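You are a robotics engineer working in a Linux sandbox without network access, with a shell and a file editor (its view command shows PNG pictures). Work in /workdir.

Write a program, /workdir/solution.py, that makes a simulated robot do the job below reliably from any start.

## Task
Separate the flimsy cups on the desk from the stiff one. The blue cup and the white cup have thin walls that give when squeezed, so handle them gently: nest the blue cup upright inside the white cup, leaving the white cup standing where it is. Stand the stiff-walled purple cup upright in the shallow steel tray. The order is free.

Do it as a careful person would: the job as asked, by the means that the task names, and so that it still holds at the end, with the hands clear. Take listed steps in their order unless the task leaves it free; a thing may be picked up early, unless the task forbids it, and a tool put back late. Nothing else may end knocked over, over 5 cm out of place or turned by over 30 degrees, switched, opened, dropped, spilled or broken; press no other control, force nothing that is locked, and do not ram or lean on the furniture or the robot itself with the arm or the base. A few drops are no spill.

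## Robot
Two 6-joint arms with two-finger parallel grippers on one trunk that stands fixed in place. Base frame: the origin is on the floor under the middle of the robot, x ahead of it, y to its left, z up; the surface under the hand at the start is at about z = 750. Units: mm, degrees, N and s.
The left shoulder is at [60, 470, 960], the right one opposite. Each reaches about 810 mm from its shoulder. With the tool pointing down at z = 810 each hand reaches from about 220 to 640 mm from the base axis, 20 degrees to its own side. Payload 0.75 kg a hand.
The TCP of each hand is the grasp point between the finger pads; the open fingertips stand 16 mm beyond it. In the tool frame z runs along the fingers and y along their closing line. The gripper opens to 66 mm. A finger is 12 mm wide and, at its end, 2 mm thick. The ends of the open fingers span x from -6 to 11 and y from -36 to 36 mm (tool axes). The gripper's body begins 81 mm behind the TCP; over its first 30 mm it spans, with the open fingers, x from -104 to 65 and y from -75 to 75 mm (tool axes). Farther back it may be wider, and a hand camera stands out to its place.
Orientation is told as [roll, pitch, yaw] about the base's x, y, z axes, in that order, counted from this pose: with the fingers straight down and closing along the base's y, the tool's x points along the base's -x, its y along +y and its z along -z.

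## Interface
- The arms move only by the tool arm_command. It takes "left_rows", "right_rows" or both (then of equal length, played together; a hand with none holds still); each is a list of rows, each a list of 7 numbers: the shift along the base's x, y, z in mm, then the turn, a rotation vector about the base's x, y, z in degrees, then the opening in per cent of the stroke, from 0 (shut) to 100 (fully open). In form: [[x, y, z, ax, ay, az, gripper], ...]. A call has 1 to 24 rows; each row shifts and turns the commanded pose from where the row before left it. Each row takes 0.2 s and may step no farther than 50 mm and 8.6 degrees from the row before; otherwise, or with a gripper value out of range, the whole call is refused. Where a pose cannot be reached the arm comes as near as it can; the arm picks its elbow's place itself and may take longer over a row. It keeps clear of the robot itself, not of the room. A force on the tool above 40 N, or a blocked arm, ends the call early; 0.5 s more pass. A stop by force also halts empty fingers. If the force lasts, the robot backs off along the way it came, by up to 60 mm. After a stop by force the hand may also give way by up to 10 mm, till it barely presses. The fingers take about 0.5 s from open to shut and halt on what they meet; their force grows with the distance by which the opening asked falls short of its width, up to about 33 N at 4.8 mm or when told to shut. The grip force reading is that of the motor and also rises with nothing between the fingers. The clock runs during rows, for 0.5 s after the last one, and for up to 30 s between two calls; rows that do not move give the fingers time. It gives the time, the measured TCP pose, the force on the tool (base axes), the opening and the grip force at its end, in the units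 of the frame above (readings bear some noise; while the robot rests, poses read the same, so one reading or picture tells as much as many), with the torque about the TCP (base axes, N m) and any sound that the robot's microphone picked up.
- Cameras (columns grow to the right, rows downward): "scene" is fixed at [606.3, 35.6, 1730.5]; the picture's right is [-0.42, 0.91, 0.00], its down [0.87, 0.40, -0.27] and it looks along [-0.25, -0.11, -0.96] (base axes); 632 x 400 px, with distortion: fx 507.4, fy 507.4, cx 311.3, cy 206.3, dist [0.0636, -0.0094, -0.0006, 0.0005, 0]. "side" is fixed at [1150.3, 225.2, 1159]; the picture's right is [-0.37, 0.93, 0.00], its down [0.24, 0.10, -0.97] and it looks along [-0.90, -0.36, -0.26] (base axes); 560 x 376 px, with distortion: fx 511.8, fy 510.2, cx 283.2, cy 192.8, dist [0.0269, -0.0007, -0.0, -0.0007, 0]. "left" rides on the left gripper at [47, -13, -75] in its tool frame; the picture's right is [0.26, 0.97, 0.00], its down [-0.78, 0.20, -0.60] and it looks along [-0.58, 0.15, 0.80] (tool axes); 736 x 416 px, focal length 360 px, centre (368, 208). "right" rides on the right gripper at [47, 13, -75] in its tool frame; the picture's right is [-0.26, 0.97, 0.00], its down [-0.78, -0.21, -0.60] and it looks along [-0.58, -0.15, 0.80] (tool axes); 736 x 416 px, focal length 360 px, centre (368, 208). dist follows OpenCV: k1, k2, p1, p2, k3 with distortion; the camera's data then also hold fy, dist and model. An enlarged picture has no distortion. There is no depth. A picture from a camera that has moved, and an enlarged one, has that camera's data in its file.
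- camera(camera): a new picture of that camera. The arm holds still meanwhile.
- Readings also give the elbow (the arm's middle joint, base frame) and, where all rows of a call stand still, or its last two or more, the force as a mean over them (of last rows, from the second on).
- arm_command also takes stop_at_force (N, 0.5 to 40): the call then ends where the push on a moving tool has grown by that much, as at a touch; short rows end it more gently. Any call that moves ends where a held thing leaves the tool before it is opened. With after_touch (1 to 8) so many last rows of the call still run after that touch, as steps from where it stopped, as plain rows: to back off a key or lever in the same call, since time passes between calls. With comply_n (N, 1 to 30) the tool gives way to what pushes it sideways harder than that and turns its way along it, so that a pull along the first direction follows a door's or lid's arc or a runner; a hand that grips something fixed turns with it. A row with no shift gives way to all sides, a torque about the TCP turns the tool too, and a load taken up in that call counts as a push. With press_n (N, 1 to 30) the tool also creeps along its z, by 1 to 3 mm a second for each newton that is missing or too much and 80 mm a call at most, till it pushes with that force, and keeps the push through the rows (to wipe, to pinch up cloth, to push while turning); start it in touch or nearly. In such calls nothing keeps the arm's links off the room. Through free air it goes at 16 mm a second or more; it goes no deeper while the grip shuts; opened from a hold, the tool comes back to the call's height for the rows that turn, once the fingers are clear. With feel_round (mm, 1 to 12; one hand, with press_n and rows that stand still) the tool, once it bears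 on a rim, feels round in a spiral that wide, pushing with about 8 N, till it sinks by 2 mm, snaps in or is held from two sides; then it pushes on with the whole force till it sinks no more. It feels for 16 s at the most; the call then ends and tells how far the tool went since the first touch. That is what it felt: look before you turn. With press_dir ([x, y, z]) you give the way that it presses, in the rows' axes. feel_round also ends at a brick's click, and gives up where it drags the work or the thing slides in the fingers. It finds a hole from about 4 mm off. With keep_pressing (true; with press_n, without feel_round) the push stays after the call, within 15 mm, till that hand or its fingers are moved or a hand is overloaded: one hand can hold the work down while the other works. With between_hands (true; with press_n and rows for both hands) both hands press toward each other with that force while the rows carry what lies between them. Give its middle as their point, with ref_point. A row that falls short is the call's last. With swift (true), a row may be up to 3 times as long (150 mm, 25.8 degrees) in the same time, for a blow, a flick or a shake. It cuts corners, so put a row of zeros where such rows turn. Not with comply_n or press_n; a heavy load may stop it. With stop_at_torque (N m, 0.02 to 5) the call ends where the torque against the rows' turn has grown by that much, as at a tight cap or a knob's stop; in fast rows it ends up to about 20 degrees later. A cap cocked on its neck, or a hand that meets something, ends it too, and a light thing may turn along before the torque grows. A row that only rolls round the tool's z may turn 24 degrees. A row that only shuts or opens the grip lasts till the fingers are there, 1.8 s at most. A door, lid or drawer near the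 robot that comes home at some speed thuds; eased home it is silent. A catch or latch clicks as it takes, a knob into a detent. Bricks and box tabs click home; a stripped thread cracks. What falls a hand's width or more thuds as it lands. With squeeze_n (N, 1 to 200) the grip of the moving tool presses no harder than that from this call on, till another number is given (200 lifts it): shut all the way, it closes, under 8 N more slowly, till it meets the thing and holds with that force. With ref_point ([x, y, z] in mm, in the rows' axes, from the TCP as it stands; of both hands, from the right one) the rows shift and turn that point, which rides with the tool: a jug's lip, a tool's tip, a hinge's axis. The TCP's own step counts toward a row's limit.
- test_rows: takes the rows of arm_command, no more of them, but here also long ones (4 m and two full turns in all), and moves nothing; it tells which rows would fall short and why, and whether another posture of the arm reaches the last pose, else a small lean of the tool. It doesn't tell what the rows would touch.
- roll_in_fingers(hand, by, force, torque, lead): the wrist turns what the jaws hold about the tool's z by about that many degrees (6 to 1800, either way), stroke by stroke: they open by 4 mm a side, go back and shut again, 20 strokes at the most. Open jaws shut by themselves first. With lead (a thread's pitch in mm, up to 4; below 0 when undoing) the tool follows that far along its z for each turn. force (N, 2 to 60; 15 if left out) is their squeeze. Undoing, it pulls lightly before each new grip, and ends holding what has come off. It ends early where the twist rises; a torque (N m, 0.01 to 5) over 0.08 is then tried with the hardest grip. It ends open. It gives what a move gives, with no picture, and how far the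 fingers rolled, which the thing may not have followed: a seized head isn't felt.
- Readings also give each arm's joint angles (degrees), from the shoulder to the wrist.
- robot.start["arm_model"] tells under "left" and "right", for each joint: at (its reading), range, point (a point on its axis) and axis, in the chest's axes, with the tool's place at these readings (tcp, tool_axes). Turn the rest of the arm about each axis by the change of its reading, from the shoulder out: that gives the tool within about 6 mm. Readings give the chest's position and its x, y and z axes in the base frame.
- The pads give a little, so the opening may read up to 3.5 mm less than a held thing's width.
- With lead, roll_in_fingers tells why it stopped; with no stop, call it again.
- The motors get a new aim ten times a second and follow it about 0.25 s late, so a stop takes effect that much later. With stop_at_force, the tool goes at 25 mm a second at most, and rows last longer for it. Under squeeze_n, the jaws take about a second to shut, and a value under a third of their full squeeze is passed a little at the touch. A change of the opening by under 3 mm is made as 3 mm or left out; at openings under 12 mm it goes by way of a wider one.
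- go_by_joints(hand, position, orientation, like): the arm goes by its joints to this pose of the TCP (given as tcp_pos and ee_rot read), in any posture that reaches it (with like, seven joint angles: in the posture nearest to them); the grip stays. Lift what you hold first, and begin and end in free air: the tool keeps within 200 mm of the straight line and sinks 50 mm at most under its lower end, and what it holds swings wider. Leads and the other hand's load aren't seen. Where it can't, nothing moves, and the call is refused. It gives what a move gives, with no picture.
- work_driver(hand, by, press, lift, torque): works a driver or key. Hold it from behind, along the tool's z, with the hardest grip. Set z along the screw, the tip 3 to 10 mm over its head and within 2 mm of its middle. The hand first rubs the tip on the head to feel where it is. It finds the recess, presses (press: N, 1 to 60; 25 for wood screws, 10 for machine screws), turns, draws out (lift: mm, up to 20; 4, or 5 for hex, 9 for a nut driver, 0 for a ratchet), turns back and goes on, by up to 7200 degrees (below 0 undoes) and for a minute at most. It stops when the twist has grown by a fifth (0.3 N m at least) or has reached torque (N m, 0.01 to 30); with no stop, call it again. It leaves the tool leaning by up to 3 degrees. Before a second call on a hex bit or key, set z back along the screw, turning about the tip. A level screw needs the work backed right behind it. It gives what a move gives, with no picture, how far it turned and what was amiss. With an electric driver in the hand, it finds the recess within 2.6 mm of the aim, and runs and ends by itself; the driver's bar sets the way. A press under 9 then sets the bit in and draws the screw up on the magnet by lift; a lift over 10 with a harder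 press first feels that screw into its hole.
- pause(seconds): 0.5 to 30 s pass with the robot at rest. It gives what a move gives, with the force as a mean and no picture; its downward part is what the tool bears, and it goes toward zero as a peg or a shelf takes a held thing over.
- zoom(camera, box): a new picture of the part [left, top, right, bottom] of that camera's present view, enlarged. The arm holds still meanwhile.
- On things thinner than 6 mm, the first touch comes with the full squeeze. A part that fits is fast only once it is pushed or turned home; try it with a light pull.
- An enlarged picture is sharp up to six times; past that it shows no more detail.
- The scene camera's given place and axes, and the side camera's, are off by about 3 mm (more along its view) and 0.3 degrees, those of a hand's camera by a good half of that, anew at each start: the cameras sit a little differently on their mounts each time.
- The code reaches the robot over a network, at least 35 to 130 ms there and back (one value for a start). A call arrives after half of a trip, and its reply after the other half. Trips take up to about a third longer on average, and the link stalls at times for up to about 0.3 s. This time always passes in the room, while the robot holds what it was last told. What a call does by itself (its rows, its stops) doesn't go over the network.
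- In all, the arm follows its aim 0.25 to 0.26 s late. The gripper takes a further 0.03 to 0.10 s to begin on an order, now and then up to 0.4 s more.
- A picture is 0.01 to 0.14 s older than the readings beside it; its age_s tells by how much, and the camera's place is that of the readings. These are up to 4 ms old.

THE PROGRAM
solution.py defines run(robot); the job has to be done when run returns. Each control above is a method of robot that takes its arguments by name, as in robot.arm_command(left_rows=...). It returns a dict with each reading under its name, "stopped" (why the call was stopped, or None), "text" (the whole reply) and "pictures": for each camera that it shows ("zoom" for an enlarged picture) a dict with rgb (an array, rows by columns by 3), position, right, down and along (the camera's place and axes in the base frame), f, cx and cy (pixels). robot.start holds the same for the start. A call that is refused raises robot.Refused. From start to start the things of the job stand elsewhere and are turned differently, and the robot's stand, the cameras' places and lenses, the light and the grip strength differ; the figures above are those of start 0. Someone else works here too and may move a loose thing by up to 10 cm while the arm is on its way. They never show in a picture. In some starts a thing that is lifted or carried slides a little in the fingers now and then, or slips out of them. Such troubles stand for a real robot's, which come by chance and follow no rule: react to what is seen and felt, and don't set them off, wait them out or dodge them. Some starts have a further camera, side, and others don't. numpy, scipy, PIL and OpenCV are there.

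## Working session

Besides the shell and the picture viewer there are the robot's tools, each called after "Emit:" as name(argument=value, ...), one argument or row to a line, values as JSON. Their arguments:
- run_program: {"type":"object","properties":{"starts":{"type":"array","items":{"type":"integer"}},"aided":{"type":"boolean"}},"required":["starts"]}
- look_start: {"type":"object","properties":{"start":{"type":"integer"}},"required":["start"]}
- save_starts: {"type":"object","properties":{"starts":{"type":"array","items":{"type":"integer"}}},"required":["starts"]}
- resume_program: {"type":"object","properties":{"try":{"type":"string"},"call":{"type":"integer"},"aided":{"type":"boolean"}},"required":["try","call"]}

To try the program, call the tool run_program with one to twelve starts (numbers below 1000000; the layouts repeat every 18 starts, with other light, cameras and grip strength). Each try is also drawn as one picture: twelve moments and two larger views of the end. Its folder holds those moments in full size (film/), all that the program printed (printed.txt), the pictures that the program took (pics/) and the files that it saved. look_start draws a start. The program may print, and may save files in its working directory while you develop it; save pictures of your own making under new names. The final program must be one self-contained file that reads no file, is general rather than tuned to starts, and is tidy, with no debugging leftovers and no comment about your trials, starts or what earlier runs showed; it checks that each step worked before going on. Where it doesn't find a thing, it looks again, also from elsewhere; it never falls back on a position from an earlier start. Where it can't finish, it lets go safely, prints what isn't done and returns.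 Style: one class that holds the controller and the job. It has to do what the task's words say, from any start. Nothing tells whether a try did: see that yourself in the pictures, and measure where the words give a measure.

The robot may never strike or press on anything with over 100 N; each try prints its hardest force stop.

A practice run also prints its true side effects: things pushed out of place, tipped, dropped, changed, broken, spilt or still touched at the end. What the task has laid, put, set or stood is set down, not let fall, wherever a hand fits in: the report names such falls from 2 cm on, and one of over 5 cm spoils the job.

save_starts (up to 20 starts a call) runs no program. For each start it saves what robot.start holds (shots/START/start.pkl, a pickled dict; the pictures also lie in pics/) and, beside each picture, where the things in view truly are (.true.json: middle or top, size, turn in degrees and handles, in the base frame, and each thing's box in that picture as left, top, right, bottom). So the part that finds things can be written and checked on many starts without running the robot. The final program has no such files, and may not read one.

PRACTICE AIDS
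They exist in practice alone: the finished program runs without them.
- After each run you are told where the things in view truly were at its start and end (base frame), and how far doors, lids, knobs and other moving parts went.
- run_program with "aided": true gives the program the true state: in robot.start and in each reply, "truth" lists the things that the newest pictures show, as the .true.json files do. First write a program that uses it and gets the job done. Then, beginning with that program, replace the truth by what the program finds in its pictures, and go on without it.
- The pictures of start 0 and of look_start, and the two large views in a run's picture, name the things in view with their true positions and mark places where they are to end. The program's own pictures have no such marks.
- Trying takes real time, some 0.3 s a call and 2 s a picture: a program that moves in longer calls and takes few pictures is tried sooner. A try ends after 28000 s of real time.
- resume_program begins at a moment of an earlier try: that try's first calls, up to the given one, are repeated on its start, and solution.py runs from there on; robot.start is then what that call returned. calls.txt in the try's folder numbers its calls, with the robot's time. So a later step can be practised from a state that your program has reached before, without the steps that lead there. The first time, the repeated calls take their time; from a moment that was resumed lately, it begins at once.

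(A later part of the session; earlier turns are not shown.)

View /workdir/pics/a.png

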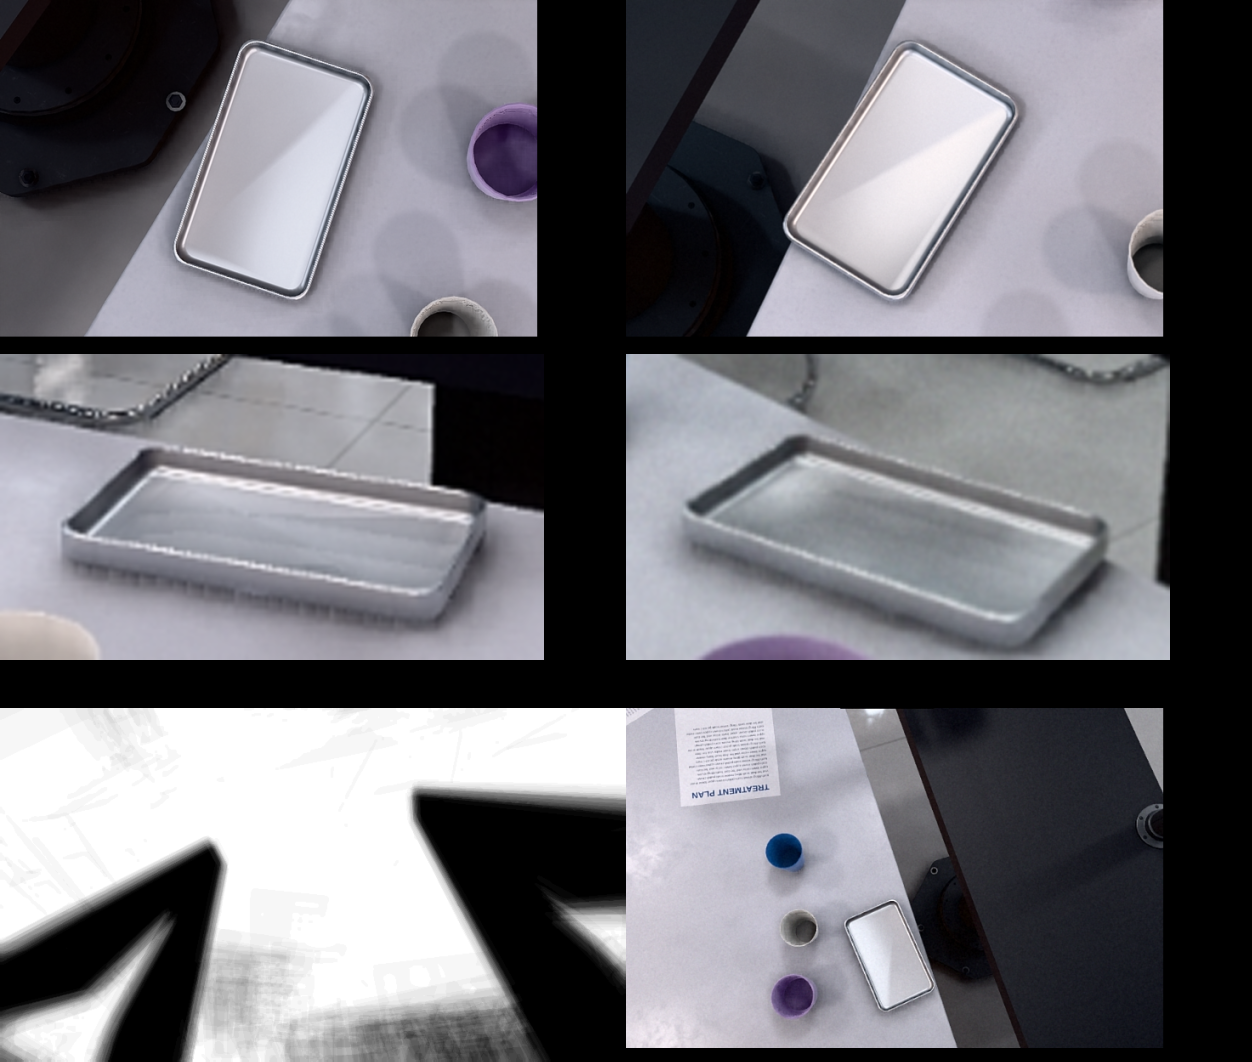

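```bash
cd /workdir && ls && cat core.py
```

```text
__pycache__
an1.py
an2.py
an3.py
an4.py
core.py
dbg.py
fit1.pkl
fit10.pkl
fit3.pkl
fit9.pkl
kin.py
mont.py
mot.py
pics
runs
shots
solution.py
start0
sysid.py
vis.py
from types import SimpleNamespace

import cv2
import numpy as np
from scipy.spatial.transform import Rotation

# A thing's pose is a 4 x 4 matrix with its origin in the middle of the rim and z out of the mouth.
DESK = 750.0
CUPS = {
    "blue": SimpleNamespace(rim=34.8, foot=24.6, height=85.0, wall=1.1),
    "white": SimpleNamespace(rim=34.8, foot=24.6, height=85.0, wall=1.1),
    "purple": SimpleNamespace(rim=39.8, foot=33.6, height=75.0, wall=1.5),
}
TRAY = SimpleNamespace(length=200.0, width=120.0, height=18.0, floor=3.0)

SHOULDER = {"left": np.array([60.0, 470.0, 960.0]), "right": np.array([60.0, -470.0, 960.0])}
UPPER_ARM, FOREARM, HAND = np.array([60.0, 0.0, 300.0]), 300.0, 200.0
FLANGE = np.array([[0.0, 0.0, 1.0], [0.0, 1.0, 0.0], [-1.0, 0.0, 0.0]])
FINGERS_DOWN = np.diag([-1.0, 1.0, -1.0])
UP = np.array([0.0, 0.0, 1.0])


# ---------------------------------------------------------------- geometry

def rot(axes, degrees):
    return Rotation.from_euler(axes, degrees, degrees=True).as_matrix()


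def turn(vector):
    return Rotation.from_rotvec(vector, degrees=True).as_matrix()


def turn_of(matrix):
    return Rotation.from_matrix(matrix[:3, :3]).as_rotvec(degrees=True)


def frame(place=(0, 0, 0), axes=np.eye(3)):
    pose = np.eye(4)
    pose[:3, :3], pose[:3, 3] = axes, place
    return pose


def apply(pose, points):
    return np.asarray(points) @ pose[:3, :3].T + pose[:3, 3]


def nudge(step, pivot):
    """The motion that turns by step[3:] about the pivot and shifts by step[:3]."""
    axes = turn(step[3:])
    return frame(pivot - axes @ pivot + step[:3], axes)


def unit(vectors):
    return vectors / np.maximum(np.linalg.norm(vectors, axis=-1, keepdims=True), 1e-9)


def tool_pose(hand, joints):
    upper = rot("ZY", joints[:2])
    fore = upper @ rot("y", joints[2] - 90)
    flange = fore @ rot("XYX", joints[3:])
    return frame(SHOULDER[hand] + upper @ UPPER_ARM + FOREARM * fore[:, 0] + HAND * flange[:, 0], flange @ FLANGE)


def joint_angles(hand, pose):
    """Elbow-up joint angles for a tool pose; out of reach, those of the stretched arm."""
    wrist = apply(pose, [0, 0, -HAND]) - SHOULDER[hand]
    upper, offset = np.linalg.norm(UPPER_ARM), np.arctan2(UPPER_ARM[0], UPPER_ARM[2])
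    bend = np.arccos(np.clip((wrist @ wrist - upper ** 2 - FOREARM ** 2) / (2 * upper * FOREARM), -1, 1))
    lean = np.arctan2(np.hypot(*wrist[:2]), wrist[2]) - np.arctan2(FOREARM * np.sin(bend), upper + FOREARM * np.cos(bend))
    arm = np.degrees([np.arctan2(wrist[1], wrist[0]), lean - offset, bend + offset])
    rest = rot("ZY", [arm[0], arm[1] + arm[2] - 90]).T @ pose[:3, :3] @ FLANGE.T
    wrist_angles = [np.arctan2(rest[1, 0], -rest[2, 0]), np.arccos(np.clip(rest[0, 0], -1, 1)), np.arctan2(rest[0, 1], rest[0, 2])]
    return np.r_[arm, np.degrees(wrist_angles)]


# ---------------------------------------------------------------- vision

def make_view(picture):
    """A picture as a pinhole view with brightness, blue-red and magenta-green channels relative to the desk."""
    rgb = picture["rgb"]
    focal = np.array([picture["f"], picture.get("fy", picture["f"])], float)
    centre = np.array([picture["cx"], picture["cy"]], float) - 0.5
    if picture.get("dist") is not None:
        lens = np.array([[focal[0], 0, centre[0]], [0, focal[1], centre[1]], [0, 0, 1]])
        rgb = cv2.undistort(rgb, lens, np.asarray(picture["dist"], float))
    image = cv2.GaussianBlur(rgb.astype(np.float32), (0, 0), 0.7)
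    grey = image.mean(2)
    usable = image.max(2) < 250
    image /= np.maximum(np.median(image[usable & (grey >= np.percentile(grey[usable], 80))], axis=0), 1)
    red, green, blue = image.transpose(2, 0, 1)
    channels = np.dstack([image.mean(2), blue - red, (red + blue) / 2 - green])
    light, bluish, purplish = cv2.GaussianBlur(channels, (0, 0), 1.2).transpose(2, 0, 1)
    dark = (light < 0.3) & (bluish < 0.1) & (purplish < 0.055)
    scale = light + 0.1
    purple = np.clip((purplish / scale - 0.03) / 0.04, 0, 1) * (bluish < 4 * purplish)
    masks = {"purple": purple,
             "blue": np.clip((bluish / scale - 0.15) / 0.15, 0, 1) * (1 - purple),
             "white": np.clip((-purplish / scale - 0.004) / 0.012, 0, 1) * (np.abs(bluish / scale) < 0.25)}
    u, _, vt = np.linalg.svd(np.array([picture["right"], picture["down"], picture["along"]], float).T)
    return SimpleNamespace(pose=frame(picture["position"], u @ vt), focal=focal, centre=centre, channels=channels,
                           dark=cv2.morphologyEx(dark.astype(np.float32), cv2.MORPH_OPEN, np.ones((3, 3))),
                           masks={k: np.where(dark, 0, 2 * m - 1).astype(np.float32) for k, m in masks.items()}, rgb=rgb)


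def project(view, points):
    local = (points - view.pose[:3, 3]) @ view.pose[:3, :3]
    return local[..., :2] / np.maximum(local[..., 2:], 1.0) * view.focal + view.centre


def sample(image, pixels, outside=0.0):
    pixels = pixels.astype(np.float32)
    return cv2.remap(image, pixels[..., 0], pixels[..., 1], cv2.INTER_LINEAR, borderValue=(outside,) * 4)


def outline(kind, pose, eye):
    """Points on a thing's visible edges, their directions and whether each is on the silhouette."""
    if kind == "tray":
        x, y = TRAY.length / 2, TRAY.width / 2
        edges = [([t, s * y, 0], [1, 0, 0]) for s in (-1, 1) for t in np.linspace(15 - x, x - 15, 30)]
        edges += [([s * x, t, 0], [0, 1, 0]) for s in (-1, 1) for t in np.linspace(15 - y, y - 15, 18)]
        points, along = np.array(edges, float).transpose(1, 0, 2)
        return apply(pose, points), along @ pose[:3, :3].T, np.zeros(len(points), bool)
    cup = CUPS[kind]
    eye = apply(np.linalg.inv(pose), eye)
    angles = np.linspace(0, 2 * np.pi, 80, endpoint=False)
    out = np.c_[np.cos(angles), np.sin(angles), 0 * angles]
    radius_at_eye = cup.rim + eye[2] * (cup.rim - cup.foot) / cup.height
    facing = out @ eye > radius_at_eye
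    parts = []
    for radius, z, end_on in ((cup.rim, 0.0, eye[2] > 0), (cup.foot, -cup.height, eye[2] < -cup.height)):
        shown = facing | end_on
        parts.append((radius * out[shown] + z * UP, np.cross(UP, out[shown]), (facing != end_on)[shown]))
    if abs(radius_at_eye) < np.hypot(*eye[:2]):
        share = np.linspace(0.05, 0.95, 20)[:, None]
        for side in (-1, 1):
            angle = np.arctan2(eye[1], eye[0]) + side * np.arccos(radius_at_eye / np.hypot(*eye[:2]))
            way = np.array([np.cos(angle), np.sin(angle), 0.0])
            slant = (cup.foot - cup.rim) * way - cup.height * UP
            parts.append((cup.rim * way + share * slant, np.tile(unit(slant), (20, 1)), np.ones(20, bool)))
    points, along, outer = (np.concatenate(part) for part in zip(*parts))
    return apply(pose, points), along @ pose[:3, :3].T, outer


def middle(kind, pose):
    return apply(pose, [0, 0, -CUPS.get(kind, TRAY).height / 2])


def colour_scores(view, kind, pose, steps, pivot):
    """How well the cup's colour fills its silhouette, and no more, after each trial nudge (1 at best)."""
    points, _, outer = outline(kind, pose, view.pose[:3, 3])
    centre, points = middle(kind, pose), points[outer][::3]
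    probes = np.concatenate([centre + k * (points - centre) for k in (0.5, 0.9, 1.1, 1.3)])
    moved = (probes - pivot) @ turn(steps[:, 3:]).transpose(0, 2, 1) + pivot + steps[:, None, :3]
    return sample(view.masks[kind], project(view, moved)) @ np.repeat([1, 1, -1, -1], len(points)) / len(probes)


TINT = {"blue": [0, 1.0, 0], "purple": [0, 0.5, 2.5], "white": [0, -1.0, -6.0], "tray": [0, 0, 0]}


def find_edges(view, kind, pose, reach):
    """For the unhidden points of the outline: the way across it and how many pixels off the picture's edge is."""
    points, along, outer = outline(kind, pose, view.pose[:3, 3])
    pixels = project(view, points)
    tangent = unit(project(view, points + 0.5 * along) - pixels)
    normal = tangent[:, ::-1] * [1, -1]
    normal *= np.where(((pixels - project(view, middle(kind, pose))) * normal).sum(1) < 0, -1, 1)[:, None]
    offsets = np.arange(-reach - 1, reach + 1.1, 0.5)
    line = pixels[:, None] + offsets[:, None] * normal[:, None]
    profile = np.mean([sample(view.channels, line + k * tangent[:, None]) for k in (-2, -1, 0, 1, 2)], axis=0)
    slope = np.gradient(profile, 0.5, axis=1)
    fading = -slope @ np.array(TINT[kind])
    if kind in ("blue", "purple"):
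        strength = np.where(outer[:, None], 2 * fading, np.linalg.norm(slope, axis=2))
    else:
        strength = np.abs(slope[..., 0]) + outer[:, None] * fading
    free = np.max([sample(view.dark, line + k * normal[:, None], 1.0) for k in (-4, 0, 4)], axis=0) < 0.5
    before, here, after = strength[:, :-2], strength[:, 1:-1], strength[:, 2:]
    peak = (here > before) & (here >= after) & (here > 0.008) & free[:, 1:-1]
    merit = np.where(peak, np.sqrt(np.abs(here)) * np.exp(-(offsets[1:-1] / reach) ** 2), 0)
    best = np.arange(len(points)), merit.argmax(1)
    curve = np.minimum(before[best] - 2 * here[best] + after[best], -1e-9)
    miss = offsets[1:-1][best[1]] + np.clip(0.25 * (before[best] - after[best]) / curve, -0.25, 0.25)
    weight = np.where(merit[best] > 0, np.clip(here[best] / 0.03, 0, 1), 0)
    shown = free[:, len(offsets) // 2]
    return points[shown], normal[shown], miss[shown], weight[shown]


def fit(view, things, pivot, spread, step=np.zeros(6), reaches=(12, 8, 6, 4, 3, 3, 2, 2)):
    """The one nudge, of about the given spread, that lays the things' outlines on the picture's edges."""
    step, prior = np.array(step, float), np.diag(1.0 / np.square(spread))
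    for reach in reaches:
        motion = nudge(step, pivot)
        edges = {kind: find_edges(view, kind, motion @ pose, reach) for kind, pose in things.items()}
        points, normal, miss, weight = (np.concatenate(part) for part in zip(*edges.values()))
        pixels, home = project(view, points), apply(np.linalg.inv(motion), points)
        slopes = np.array([((project(view, apply(nudge(step + d, pivot), home)) - pixels) * normal).sum(1) / 0.01
                           for d in 0.01 * np.eye(6)]).T
        change = np.zeros(6)
        for _ in range(4):
            trust = 0.3 * weight / (1 + ((miss - slopes @ change) / (0.35 * reach)) ** 2) ** 2
            knowledge = slopes.T @ (trust[:, None] * slopes) + prior
            change = np.linalg.solve(knowledge, slopes.T @ (trust * miss) - prior @ step)
        step += change
    hits = {kind: float(np.sum(e[3] * (np.abs(e[2]) < 1.2))) for kind, e in edges.items()}
    return SimpleNamespace(step=step, motion=nudge(step, pivot), doubt=np.sqrt(np.diag(np.linalg.inv(knowledge))), hits=hits,
                           share={kind: hits[kind] / max(len(e[3]), 1) for kind, e in edges.items()}, knowledge=knowledge, edges=edges)


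def search(view, kind, pose, pivot, spread):
    """Like fit for one cup, but from far off: by its colour first and then by its edges."""
    dice, spread = np.random.default_rng(0), np.asarray(spread, float)
    steps = 1.3 * spread * dice.normal(size=(3000, 6))
    for scatter in (0.4, 0.2, 0.1, 0.0):
        scores = colour_scores(view, kind, pose, steps, pivot) - 0.003 * np.square(steps / spread).sum(1)
        best = steps[np.argsort(-scores)[:30]]
        steps = np.repeat(best, 30, axis=0) + scatter * spread * dice.normal(size=(900, 6))
    fits = [fit(view, {kind: pose}, pivot, spread, step) for step in (best.mean(0), *best[:4])]
    return max(fits, key=lambda f: f.hits[kind] - 0.5 * np.square(f.step / spread).sum())
```

```bash
cd /workdir && cat mot.py && cat dbg.py && cat solution.py && cat mont.py && ls runs
```

```text
from core import *
LAG=np.array([0.15,1.15,0.3,0.25,0.3,0.2])
class Mot:
    def __init__(s,robot):
        s.robot=robot; s.state=robot.start; s.log=open('log.txt','w')
        s.aim={h:joint_angles(h,s.pose(h)) for h in SHOULDER}; s.bias={h:np.zeros(6) for h in SHOULDER}; s.grip={h:100. for h in SHOULDER}
    def p(s,*a): print(*a,file=s.log,flush=True)
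    def pose(s,h): return frame(s.state[h+'_tcp_pos'],rot('xyz',s.state[h+'_ee_rot'])@FINGERS_DOWN)
    def move(s,h,goal,speed=35,**k):
        here=s.pose(h); q0=joint_angles(h,here); spin=turn_of(goal@np.linalg.inv(here))
        a,b=apply(here,[0,0,-HAND]),apply(goal,[0,0,-HAND])
        n=int(np.ceil(max(np.linalg.norm(goal[:3,3]-here[:3,3])/speed,np.linalg.norm(b-a)/speed,np.linalg.norm(spin)/6)*1.5))+1
        rows=[];q=q0;aim=s.aim[h];last=tool_pose(h,aim);way=np.zeros(6)
        for t in np.arange(1,n+1)/n:
            t=t*t*(3-2*t); axes=turn(t*spin)@here[:3,:3]
            nxt=joint_angles(h,frame(a+t*(b-a)+HAND*axes[:,2],axes))
            go=np.abs(nxt-q)>0.08; way=np.where(go,np.sign(nxt-q),way); q=np.where(go,nxt,q)
            aim=np.where(way!=0,nxt+s.bias[h]+way*LAG,aim); P=tool_pose(h,aim)
            row=np.r_[P[:3,3]-last[:3,3],turn_of(P@np.linalg.inv(last))]; last=P
            m=int(max(np.linalg.norm(row[:3])/49,np.linalg.norm(row[3:])/8.4))+1
            rows+=[[*map(float,row/m),s.grip[h]]]*m
        for i in range(0,len(rows),24):
            s.state=s.robot.arm_command(**{h+'_rows':rows[i:i+24]},**k)
            if s.state['stopped']: s.p('STOP',s.state['stopped']); s.aim[h]=joint_angles(h,s.pose(h)); s.bias[h]*=0; return
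        s.aim[h]=aim; q1=joint_angles(h,s.pose(h)); lead=aim-q1
        bias=np.where(np.abs(q1-q0)>0.3,0.5*s.bias[h]+0.5*(lead-way*LAG),s.bias[h])
        s.bias[h]=np.clip(bias,lead-LAG,lead+LAG)
    def settle(s,h,goal,tol=1.5,tries=5,**k):
        e=[]
        for i in range(tries):
            s.move(h,goal,**k); d=s.pose(h)[:3,3]-goal[:3,3]; e.append(np.round(d,1))
            if np.linalg.norm(d)<tol: break
        s.p(h,'settle',*e,'rot',np.round(turn_of(s.pose(h)@np.linalg.inv(goal)),1),'q',np.round(joint_angles(h,goal)))
def pinch(kind,T,yaw,lean,side,depth=12):
    c=CUPS[kind]; taper=np.degrees(np.arctan2(c.rim-c.foot,c.height))
    wall=frame(axes=rot('z',yaw))@frame([0,-side*(c.rim-c.wall/2),0],rot('x',side*taper))
    return T@wall@frame([0,0,-depth],rot('y',-lean)@FINGERS_DOWN)@frame([-2,0,-16])
import numpy as np,cv2
from core import *
np.set_printoptions(precision=1,suppress=True,linewidth=200)
def truth_things(T):
    out={};n=0
    for t in T:
        if t['name']=='rinse cup': out[['blue','white'][n]]=frame([*t['centre'][:2],835]); n+=1
        elif t['name']=='mixer cup': out['purple']=frame([*t['centre'][:2],825])
        elif t['name']=='instrument tray' and 'centre' in t: out['tray']=frame([*t['centre'][:2],768],rot('z',t['yaw']))
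    return out
def start_truth(s):
    import json; return truth_things(json.load(open(f'/workdir/shots/{s%18}/pics/000_scene.true.json'))['things'])
def draw(view,things,im=None,col=(0,255,0)):
    im=view.rgb[:,:,::-1].copy() if im is None else im
    for k,T in things.items():
        for p in project(view,outline(k,T,view.pose[:3,3])[0]):
            if abs(p).max()<3000: cv2.circle(im,(int(p[0]*16),int(p[1]*16)),12,col,-1,cv2.LINE_AA,4)
    return im
import sys; sys.path.insert(0,'/workdir')
from mot import *
from dbg import truth_things,draw
import pickle
inv=np.linalg.inv
def run(robot):
    m=Mot(robot); log=[]; TH=truth_things(robot.start['truth'])
    park={h:tool_pose(h,np.array([0,-15,100,0,95,0.])) for h in SHOULDER}
    def tr(tag):
        st=m.state
        m.p(tag,st['time'],st[h+'_opening'],st[h+'_grasp_force'],[(t['centre'],t['tilt'],t['yaw']) for t in st['truth'] if 'cup' in t['name']],[x for x in st['text'].split('\n') if not x.startswith(('left','right','chest','time'))])
    def snap(h,tag):
        r=robot.camera(camera=h); log.append(dict(tag=tag,kind=k,hand=h,pic=r['pictures'][h],truth=r['truth'],pose=m.pose(h))); return make_view(r['pictures'][h])
    def side(tag):
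        if 'side' not in robot.start['pictures']: return
        v=make_view(robot.start['pictures']['side']); X=m.pose(h)[:3,3]-[0,0,25]
        c=project(v,X); w=70*v.focal[0]/np.linalg.norm(X-v.pose[:3,3])
        try: r=robot.zoom(camera='side',box=[int(x) for x in [max(0,c[0]-w*1.5),max(0,c[1]-w),min(560,c[0]+w*1.5),min(376,c[1]+w)]])
        except robot.Refused as e: return
        cv2.imwrite(f's{len(log):02d}_{tag}.png',r['pictures']['zoom']['rgb'][:,:,::-1])
    for h in SHOULDER: m.move(h,park[h])
    for h,k,dest,sd in (('right','blue',frame([0,0,7])@TH['white'],1),('left','purple',frame(TH['tray'][:3,3]+[0,0,60]),-1)):
        T=TH[k]
        def yaw_of(T):
            d=T[:2,3]-SHOULDER[h][:2]; return np.degrees(np.arctan2(d[1],d[0]))-sd*20
        for lean in range(10,70,5):
            if min(joint_angles(h,frame([0,0,100 if k=='blue' else 50])@pinch(k,X,yaw_of(X),lean,sd))[2] for X in (T,dest))>43: break
        m.p('lean',lean); G=pinch(k,T,yaw_of(T),lean,sd,12 if k=='blue' else 20); C=np.eye(4)
        m.grip[h]=100
        m.move(h,frame([0,0,40])@G@frame([35,sd*20,-100]))
        for back in (100,60):
            m.move(h,C@G@frame([back*.3,sd*20,-back*.95])); v=snap(h,'look')
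            f=search(v,k,T,v.pose[:3,3],[8,8,8,3,3,3]); C=f.motion; m.p('look',f.step,f.hits,f.share)
        m.grip[h]=40
        m.settle(h,C@frame([0,0,32])@G); m.settle(h,C@G); tr('down'); snap(h,'down'); side('down')
        m.grip[h]=0; m.state=robot.arm_command(**{h+'_rows':[[0,0,0,0,0,0,0]]*3},squeeze_n=5 if k=='blue' else 20); tr('shut'); side('shut')
        def inhand(tag,H):
            v=snap(h,tag); P=m.pose(h); f=search(v,k,P@H,apply(P,[0,0,10]),[4,4,4,6,6,6]); H2=inv(P)@f.motion@P@H
            W=inv(C)@P@H2
            m.p(tag,'inhand',f.step,f.doubt,f.hits,f.share,'H',H2[:3,3],'world',middle(k,W),round(np.degrees(np.arccos(W[2,2])),1))
            cv2.imwrite(f'h{len(log):02d}_{tag}.png',draw(v,{k:P@H2})); return H2
        H=inhand('shut',inv(m.pose(h))@C@T)
        m.move(h,C@frame([0,0,30])@G,20); tr('lift30'); H=inhand('lift',H); side('lift')
        up=100 if k=='blue' else 40
        m.move(h,C@frame([0,0,up+7])@G,20); tr('lifted'); H=inhand('lifted',H)
        D=dest@frame(axes=rot('z',yaw_of(dest)-yaw_of(T)))
        m.settle(h,C@frame([0,0,up])@D@inv(H),speed=25); tr('over'); H=inhand('over',H)
        for z in ((85,60,35,12) if k=='blue' else (20,1)):
            m.settle(h,C@frame([0,0,z])@D@inv(H),speed=15); tr(f'z{z}')
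        H=inhand('low',H); side('low')
        m.grip[h]=25; m.state=robot.arm_command(**{h+'_rows':[[0,0,0,0,0,0,25]]*3}); tr('open'); side('open')
        m.move(h,frame([0,0,60])@m.pose(h),20); tr('clear')
        m.move(h,park[h])
    pickle.dump(log,open('log.pkl','wb'))
import sys,cv2,numpy as np
def mont(files,out,cols=2,scale=1.0,labels=None):
    ims=[cv2.imread(f) if isinstance(f,str) else f for f in files]
    H=max(i.shape[0] for i in ims);W=max(i.shape[1] for i in ims)
    o=[]
    for k,(f,i) in enumerate(zip(files,ims)):
        c=np.zeros((H,W,3),np.uint8);c[:i.shape[0],:i.shape[1]]=i
        c=cv2.resize(c,None,fx=scale,fy=scale,interpolation=cv2.INTER_AREA)
        lab=labels[k] if labels else (f.split('/')[-1][:-4] if isinstance(f,str) else '')
        cv2.putText(c,lab,(4,14),0,0.5,(0,255,255),1);o.append(c)
    while len(o)%cols:o.append(o[0]*0)
    cv2.imwrite(out,np.vstack([np.hstack(o[j:j+cols]) for j in range(0,len(o),cols)]))
if __name__=='__main__':
    mont(sys.argv[4:],sys.argv[1],int(sys.argv[2]),float(sys.argv[3]))
002_start3
003_start0
003_start10
003_start13
003_start3
004_start10
004_start3
005_start1
005_start10
005_start3
005_start9
006_start1
006_start10
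006_start5
```

```bash
cd /workdir && python3 mont.py /tmp/all.png 3 0.8 $(for i in 0 1 2 3 4 5 6 7 8; do echo shots/$i/pics/000_scene.png; done) && python3 mont.py /tmp/all2.png 3 0.8 $(for i in 9 10 11 12 13 14 15 16 17; do echo shots/$i/pics/000_scene.png; done); cat shots/0/pics/000_scene.true.json; ls runs/005_start3 runs/006_start5
```

```text
{"time_s": 0.0, "things": [{"name": "rinse cup", "centre": [615.0, -190.0, 793.0], "size": [70.0, 67.0, 85.0], "yaw": -94.0, "tilt": 0, "foot_top_z": [750.0, 835.0], "box": [168, 280, 211, 321]}, {"name": "rinse cup", "centre": [660.0, -66.0, 793.0], "size": [70.0, 67.0, 85.0], "yaw": -11.0, "tilt": 0, "foot_top_z": [750.0, 835.0], "box": [220, 334, 261, 377]}, {"name": "mixer cup", "centre": [506.0, 150.0, 788.0], "size": [80.0, 76.0, 75.0], "yaw": -122.0, "tilt": 0, "foot_top_z": [750.0, 825.0], "box": [368, 302, 416, 350]}, {"name": "instrument tray", "top": [377.0, -67.0, 753.0], "size": [180.0, 100.0], "yaw": 92.0}, {"name": "instrument tray", "centre": [377.0, -67.0, 759.0], "size": [200.0, 120.0, 18.0], "yaw": 92.0, "tilt": 0, "foot_top_z": [750.0, 768.0], "box": [254, 174, 367, 264]}, {"name": "treatment plan sheet", "centre": [533.0, -451.0, 750.0], "corners": [[667.0, -329.0, 751.0], [462.0, -283.0, 750.0], [398.0, -573.0, 750.0], [603.0, -618.0, 751.0]], "top_z": 752.0, "own_corners": [[398.0, -573.0, 750.0], [603.0, -618.0, 751.0], [667.0, -329.0, 751.0], [462.0, -283.0, 750.0]], "lies_open": 1.0, "box": [6, 128, 193, 300]}]}runs/005_start3:
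calls.txt
film
film.png
log.pkl
log.txt
pics
printed.txt
solution.py

runs/006_start5:
calls.txt
film
film.png
h04_shut.png
h05_lift.png
h06_lifted.png
h07_over.png
h08_low.png
h12_shut.png
h13_lift.png
h14_lifted.png
h15_over.png
h16_low.png
log.pkl
log.txt
pics
printed.txt
s03_down.png
s03_shut.png
s05_lift.png
s08_low.png
s08_open.png
s11_down.png
s11_shut.png
s13_lift.png
s16_low.png
s16_open.png
solution.py
```

View /tmp/all.png

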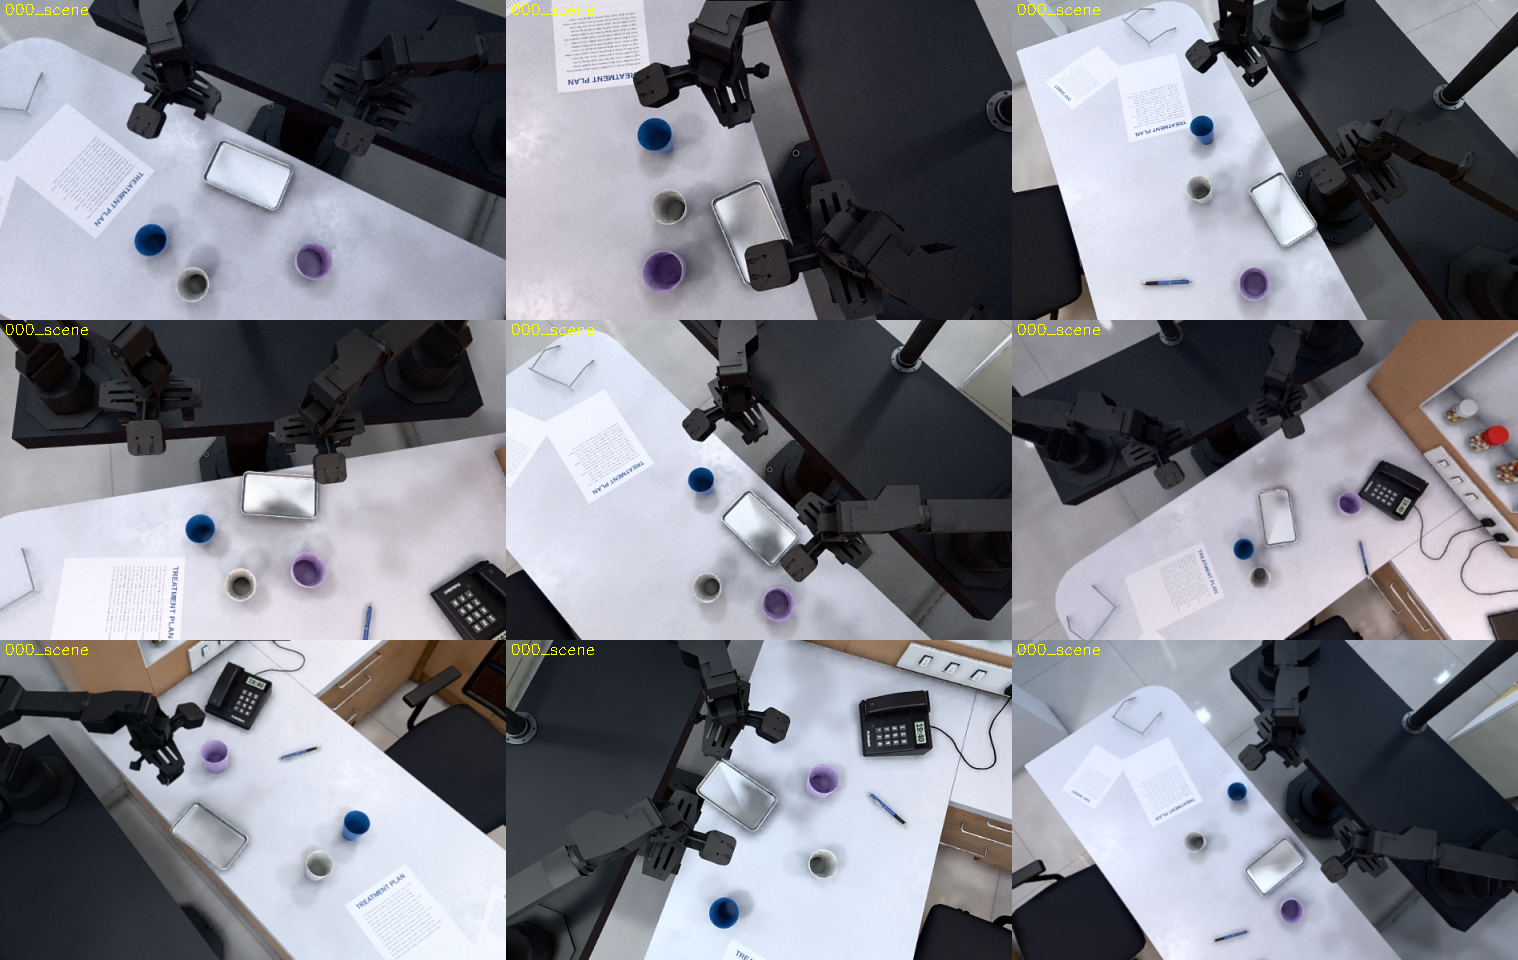

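View /tmp/all2.png

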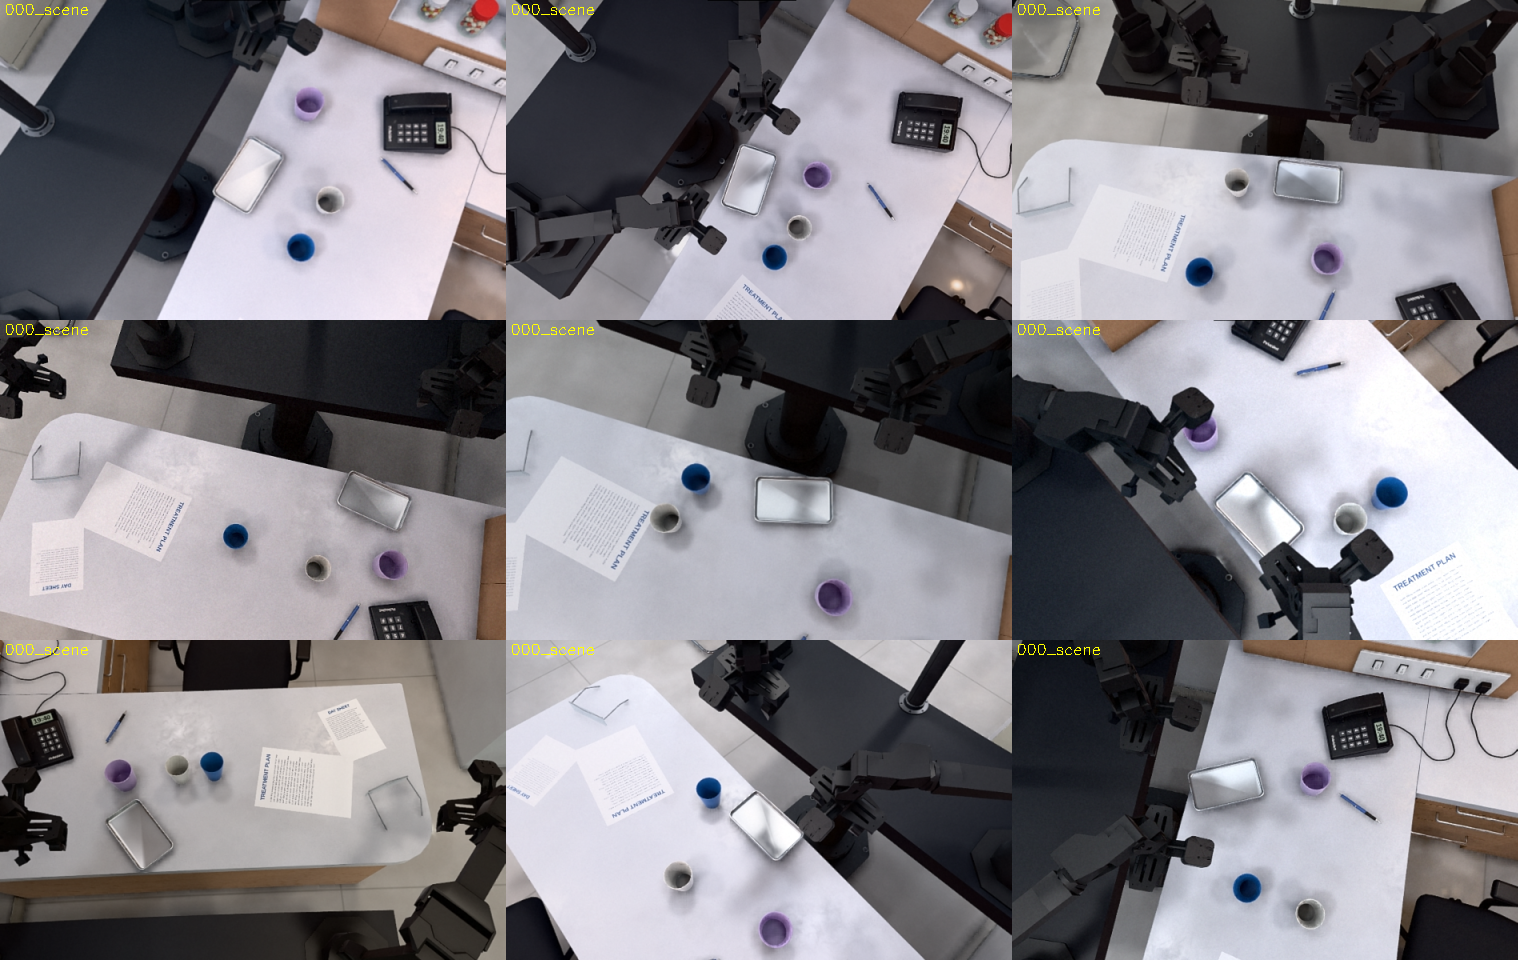

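Emit:
save_starts(
  starts=[18,19,20,21,22,23,24,25,26,27,28,29,30,31,32,33,34,35,36,37],
)

```text
shots/18: start.pkl, pics/000_scene.true.json, pics/000_right.true.json, pics/000_left.true.json, pics/000_side.true.json
shots/19: start.pkl, pics/000_scene.true.json, pics/000_right.true.json, pics/000_left.true.json, pics/000_side.true.json
shots/20: start.pkl, pics/000_scene.true.json, pics/000_right.true.json, pics/000_left.true.json, pics/000_side.true.json
shots/21: start.pkl, pics/000_scene.true.json, pics/000_right.true.json, pics/000_left.true.json, pics/000_side.true.json
shots/22: start.pkl, pics/000_scene.true.json, pics/000_right.true.json, pics/000_left.true.json, pics/000_side.true.json
shots/23: start.pkl, pics/000_scene.true.json, pics/000_right.true.json, pics/000_left.true.json, pics/000_side.true.json
shots/24: start.pkl, pics/000_scene.true.json, pics/000_right.true.json, pics/000_left.true.json, pics/000_side.true.json
shots/25: start.pkl, pics/000_scene.true.json, pics/000_right.true.json, pics/000_left.true.json, pics/000_side.true.json
shots/26: start.pkl, pics/000_scene.true.json, pics/000_right.true.json, pics/000_left.true.json, pics/000_side.true.json
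shots/27: start.pkl, pics/000_scene.true.json, pics/000_right.true.json, pics/000_left.true.json, pics/000_side.true.json
shots/28: start.pkl, pics/000_scene.true.json, pics/000_right.true.json, pics/000_left.true.json, pics/000_side.true.json
shots/29: start.pkl, pics/000_scene.true.json, pics/000_right.true.json, pics/000_left.true.json, pics/000_side.true.json
shots/30: start.pkl, pics/000_scene.true.json, pics/000_right.true.json, pics/000_left.true.json, pics/000_side.true.json
shots/31: start.pkl, pics/000_scene.true.json, pics/000_right.true.json, pics/000_left.true.json, pics/000_side.true.json
shots/32: start.pkl, pics/000_scene.true.json, pics/000_right.true.json, pics/000_left.true.json, pics/000_side.true.json
shots/33: start.pkl, pics/000_scene.true.json, pics/000_right.true.json, pics/000_left.true.json, pics/000_side.true.json
shots/34: start.pkl, pics/000_scene.true.json, pics/000_right.true.json, pics/000_left.true.json, pics/000_side.true.json
shots/35: start.pkl, pics/000_scene.true.json, pics/000_right.true.json, pics/000_left.true.json, pics/000_side.true.json
shots/36: start.pkl, pics/000_scene.true.json, pics/000_right.true.json, pics/000_left.true.json, pics/000_side.true.json
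shots/37: start.pkl, pics/000_scene.true.json, pics/000_right.true.json, pics/000_left.true.json, pics/000_side.true.json
```

Emit:
save_starts(
  starts=[38,39,40,41,42,43,44,45,46,47,48,49,50,51,52,53,54,55,56,57],
)

```text
shots/38: start.pkl, pics/000_scene.true.json, pics/000_right.true.json, pics/000_left.true.json, pics/000_side.true.json
shots/39: start.pkl, pics/000_scene.true.json, pics/000_right.true.json, pics/000_left.true.json, pics/000_side.true.json
shots/40: start.pkl, pics/000_scene.true.json, pics/000_right.true.json, pics/000_left.true.json, pics/000_side.true.json
shots/41: start.pkl, pics/000_scene.true.json, pics/000_right.true.json, pics/000_left.true.json, pics/000_side.true.json
shots/42: start.pkl, pics/000_scene.true.json, pics/000_right.true.json, pics/000_left.true.json, pics/000_side.true.json
shots/43: start.pkl, pics/000_scene.true.json, pics/000_right.true.json, pics/000_left.true.json, pics/000_side.true.json
shots/44: start.pkl, pics/000_scene.true.json, pics/000_right.true.json, pics/000_left.true.json, pics/000_side.true.json
shots/45: start.pkl, pics/000_scene.true.json, pics/000_right.true.json, pics/000_left.true.json, pics/000_side.true.json
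shots/46: start.pkl, pics/000_scene.true.json, pics/000_right.true.json, pics/000_left.true.json, pics/000_side.true.json
shots/47: start.pkl, pics/000_scene.true.json, pics/000_right.true.json, pics/000_left.true.json, pics/000_side.true.json
shots/48: start.pkl, pics/000_scene.true.json, pics/000_right.true.json, pics/000_left.true.json, pics/000_side.true.json
shots/49: start.pkl, pics/000_scene.true.json, pics/000_right.true.json, pics/000_left.true.json, pics/000_side.true.json
shots/50: start.pkl, pics/000_scene.true.json, pics/000_right.true.json, pics/000_left.true.json, pics/000_side.true.json
shots/51: start.pkl, pics/000_scene.true.json, pics/000_right.true.json, pics/000_left.true.json, pics/000_side.true.json
shots/52: start.pkl, pics/000_scene.true.json, pics/000_right.true.json, pics/000_left.true.json, pics/000_side.true.json
shots/53: start.pkl, pics/000_scene.true.json, pics/000_right.true.json, pics/000_left.true.json, pics/000_side.true.json
shots/54: start.pkl, pics/000_scene.true.json, pics/000_right.true.json, pics/000_left.true.json, pics/000_side.true.json
shots/55: start.pkl, pics/000_scene.true.json, pics/000_right.true.json, pics/000_left.true.json, pics/000_side.true.json
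shots/56: start.pkl, pics/000_scene.true.json, pics/000_right.true.json, pics/000_left.true.json, pics/000_side.true.json
shots/57: start.pkl, pics/000_scene.true.json, pics/000_right.true.json, pics/000_left.true.json, pics/000_side.true.json
```

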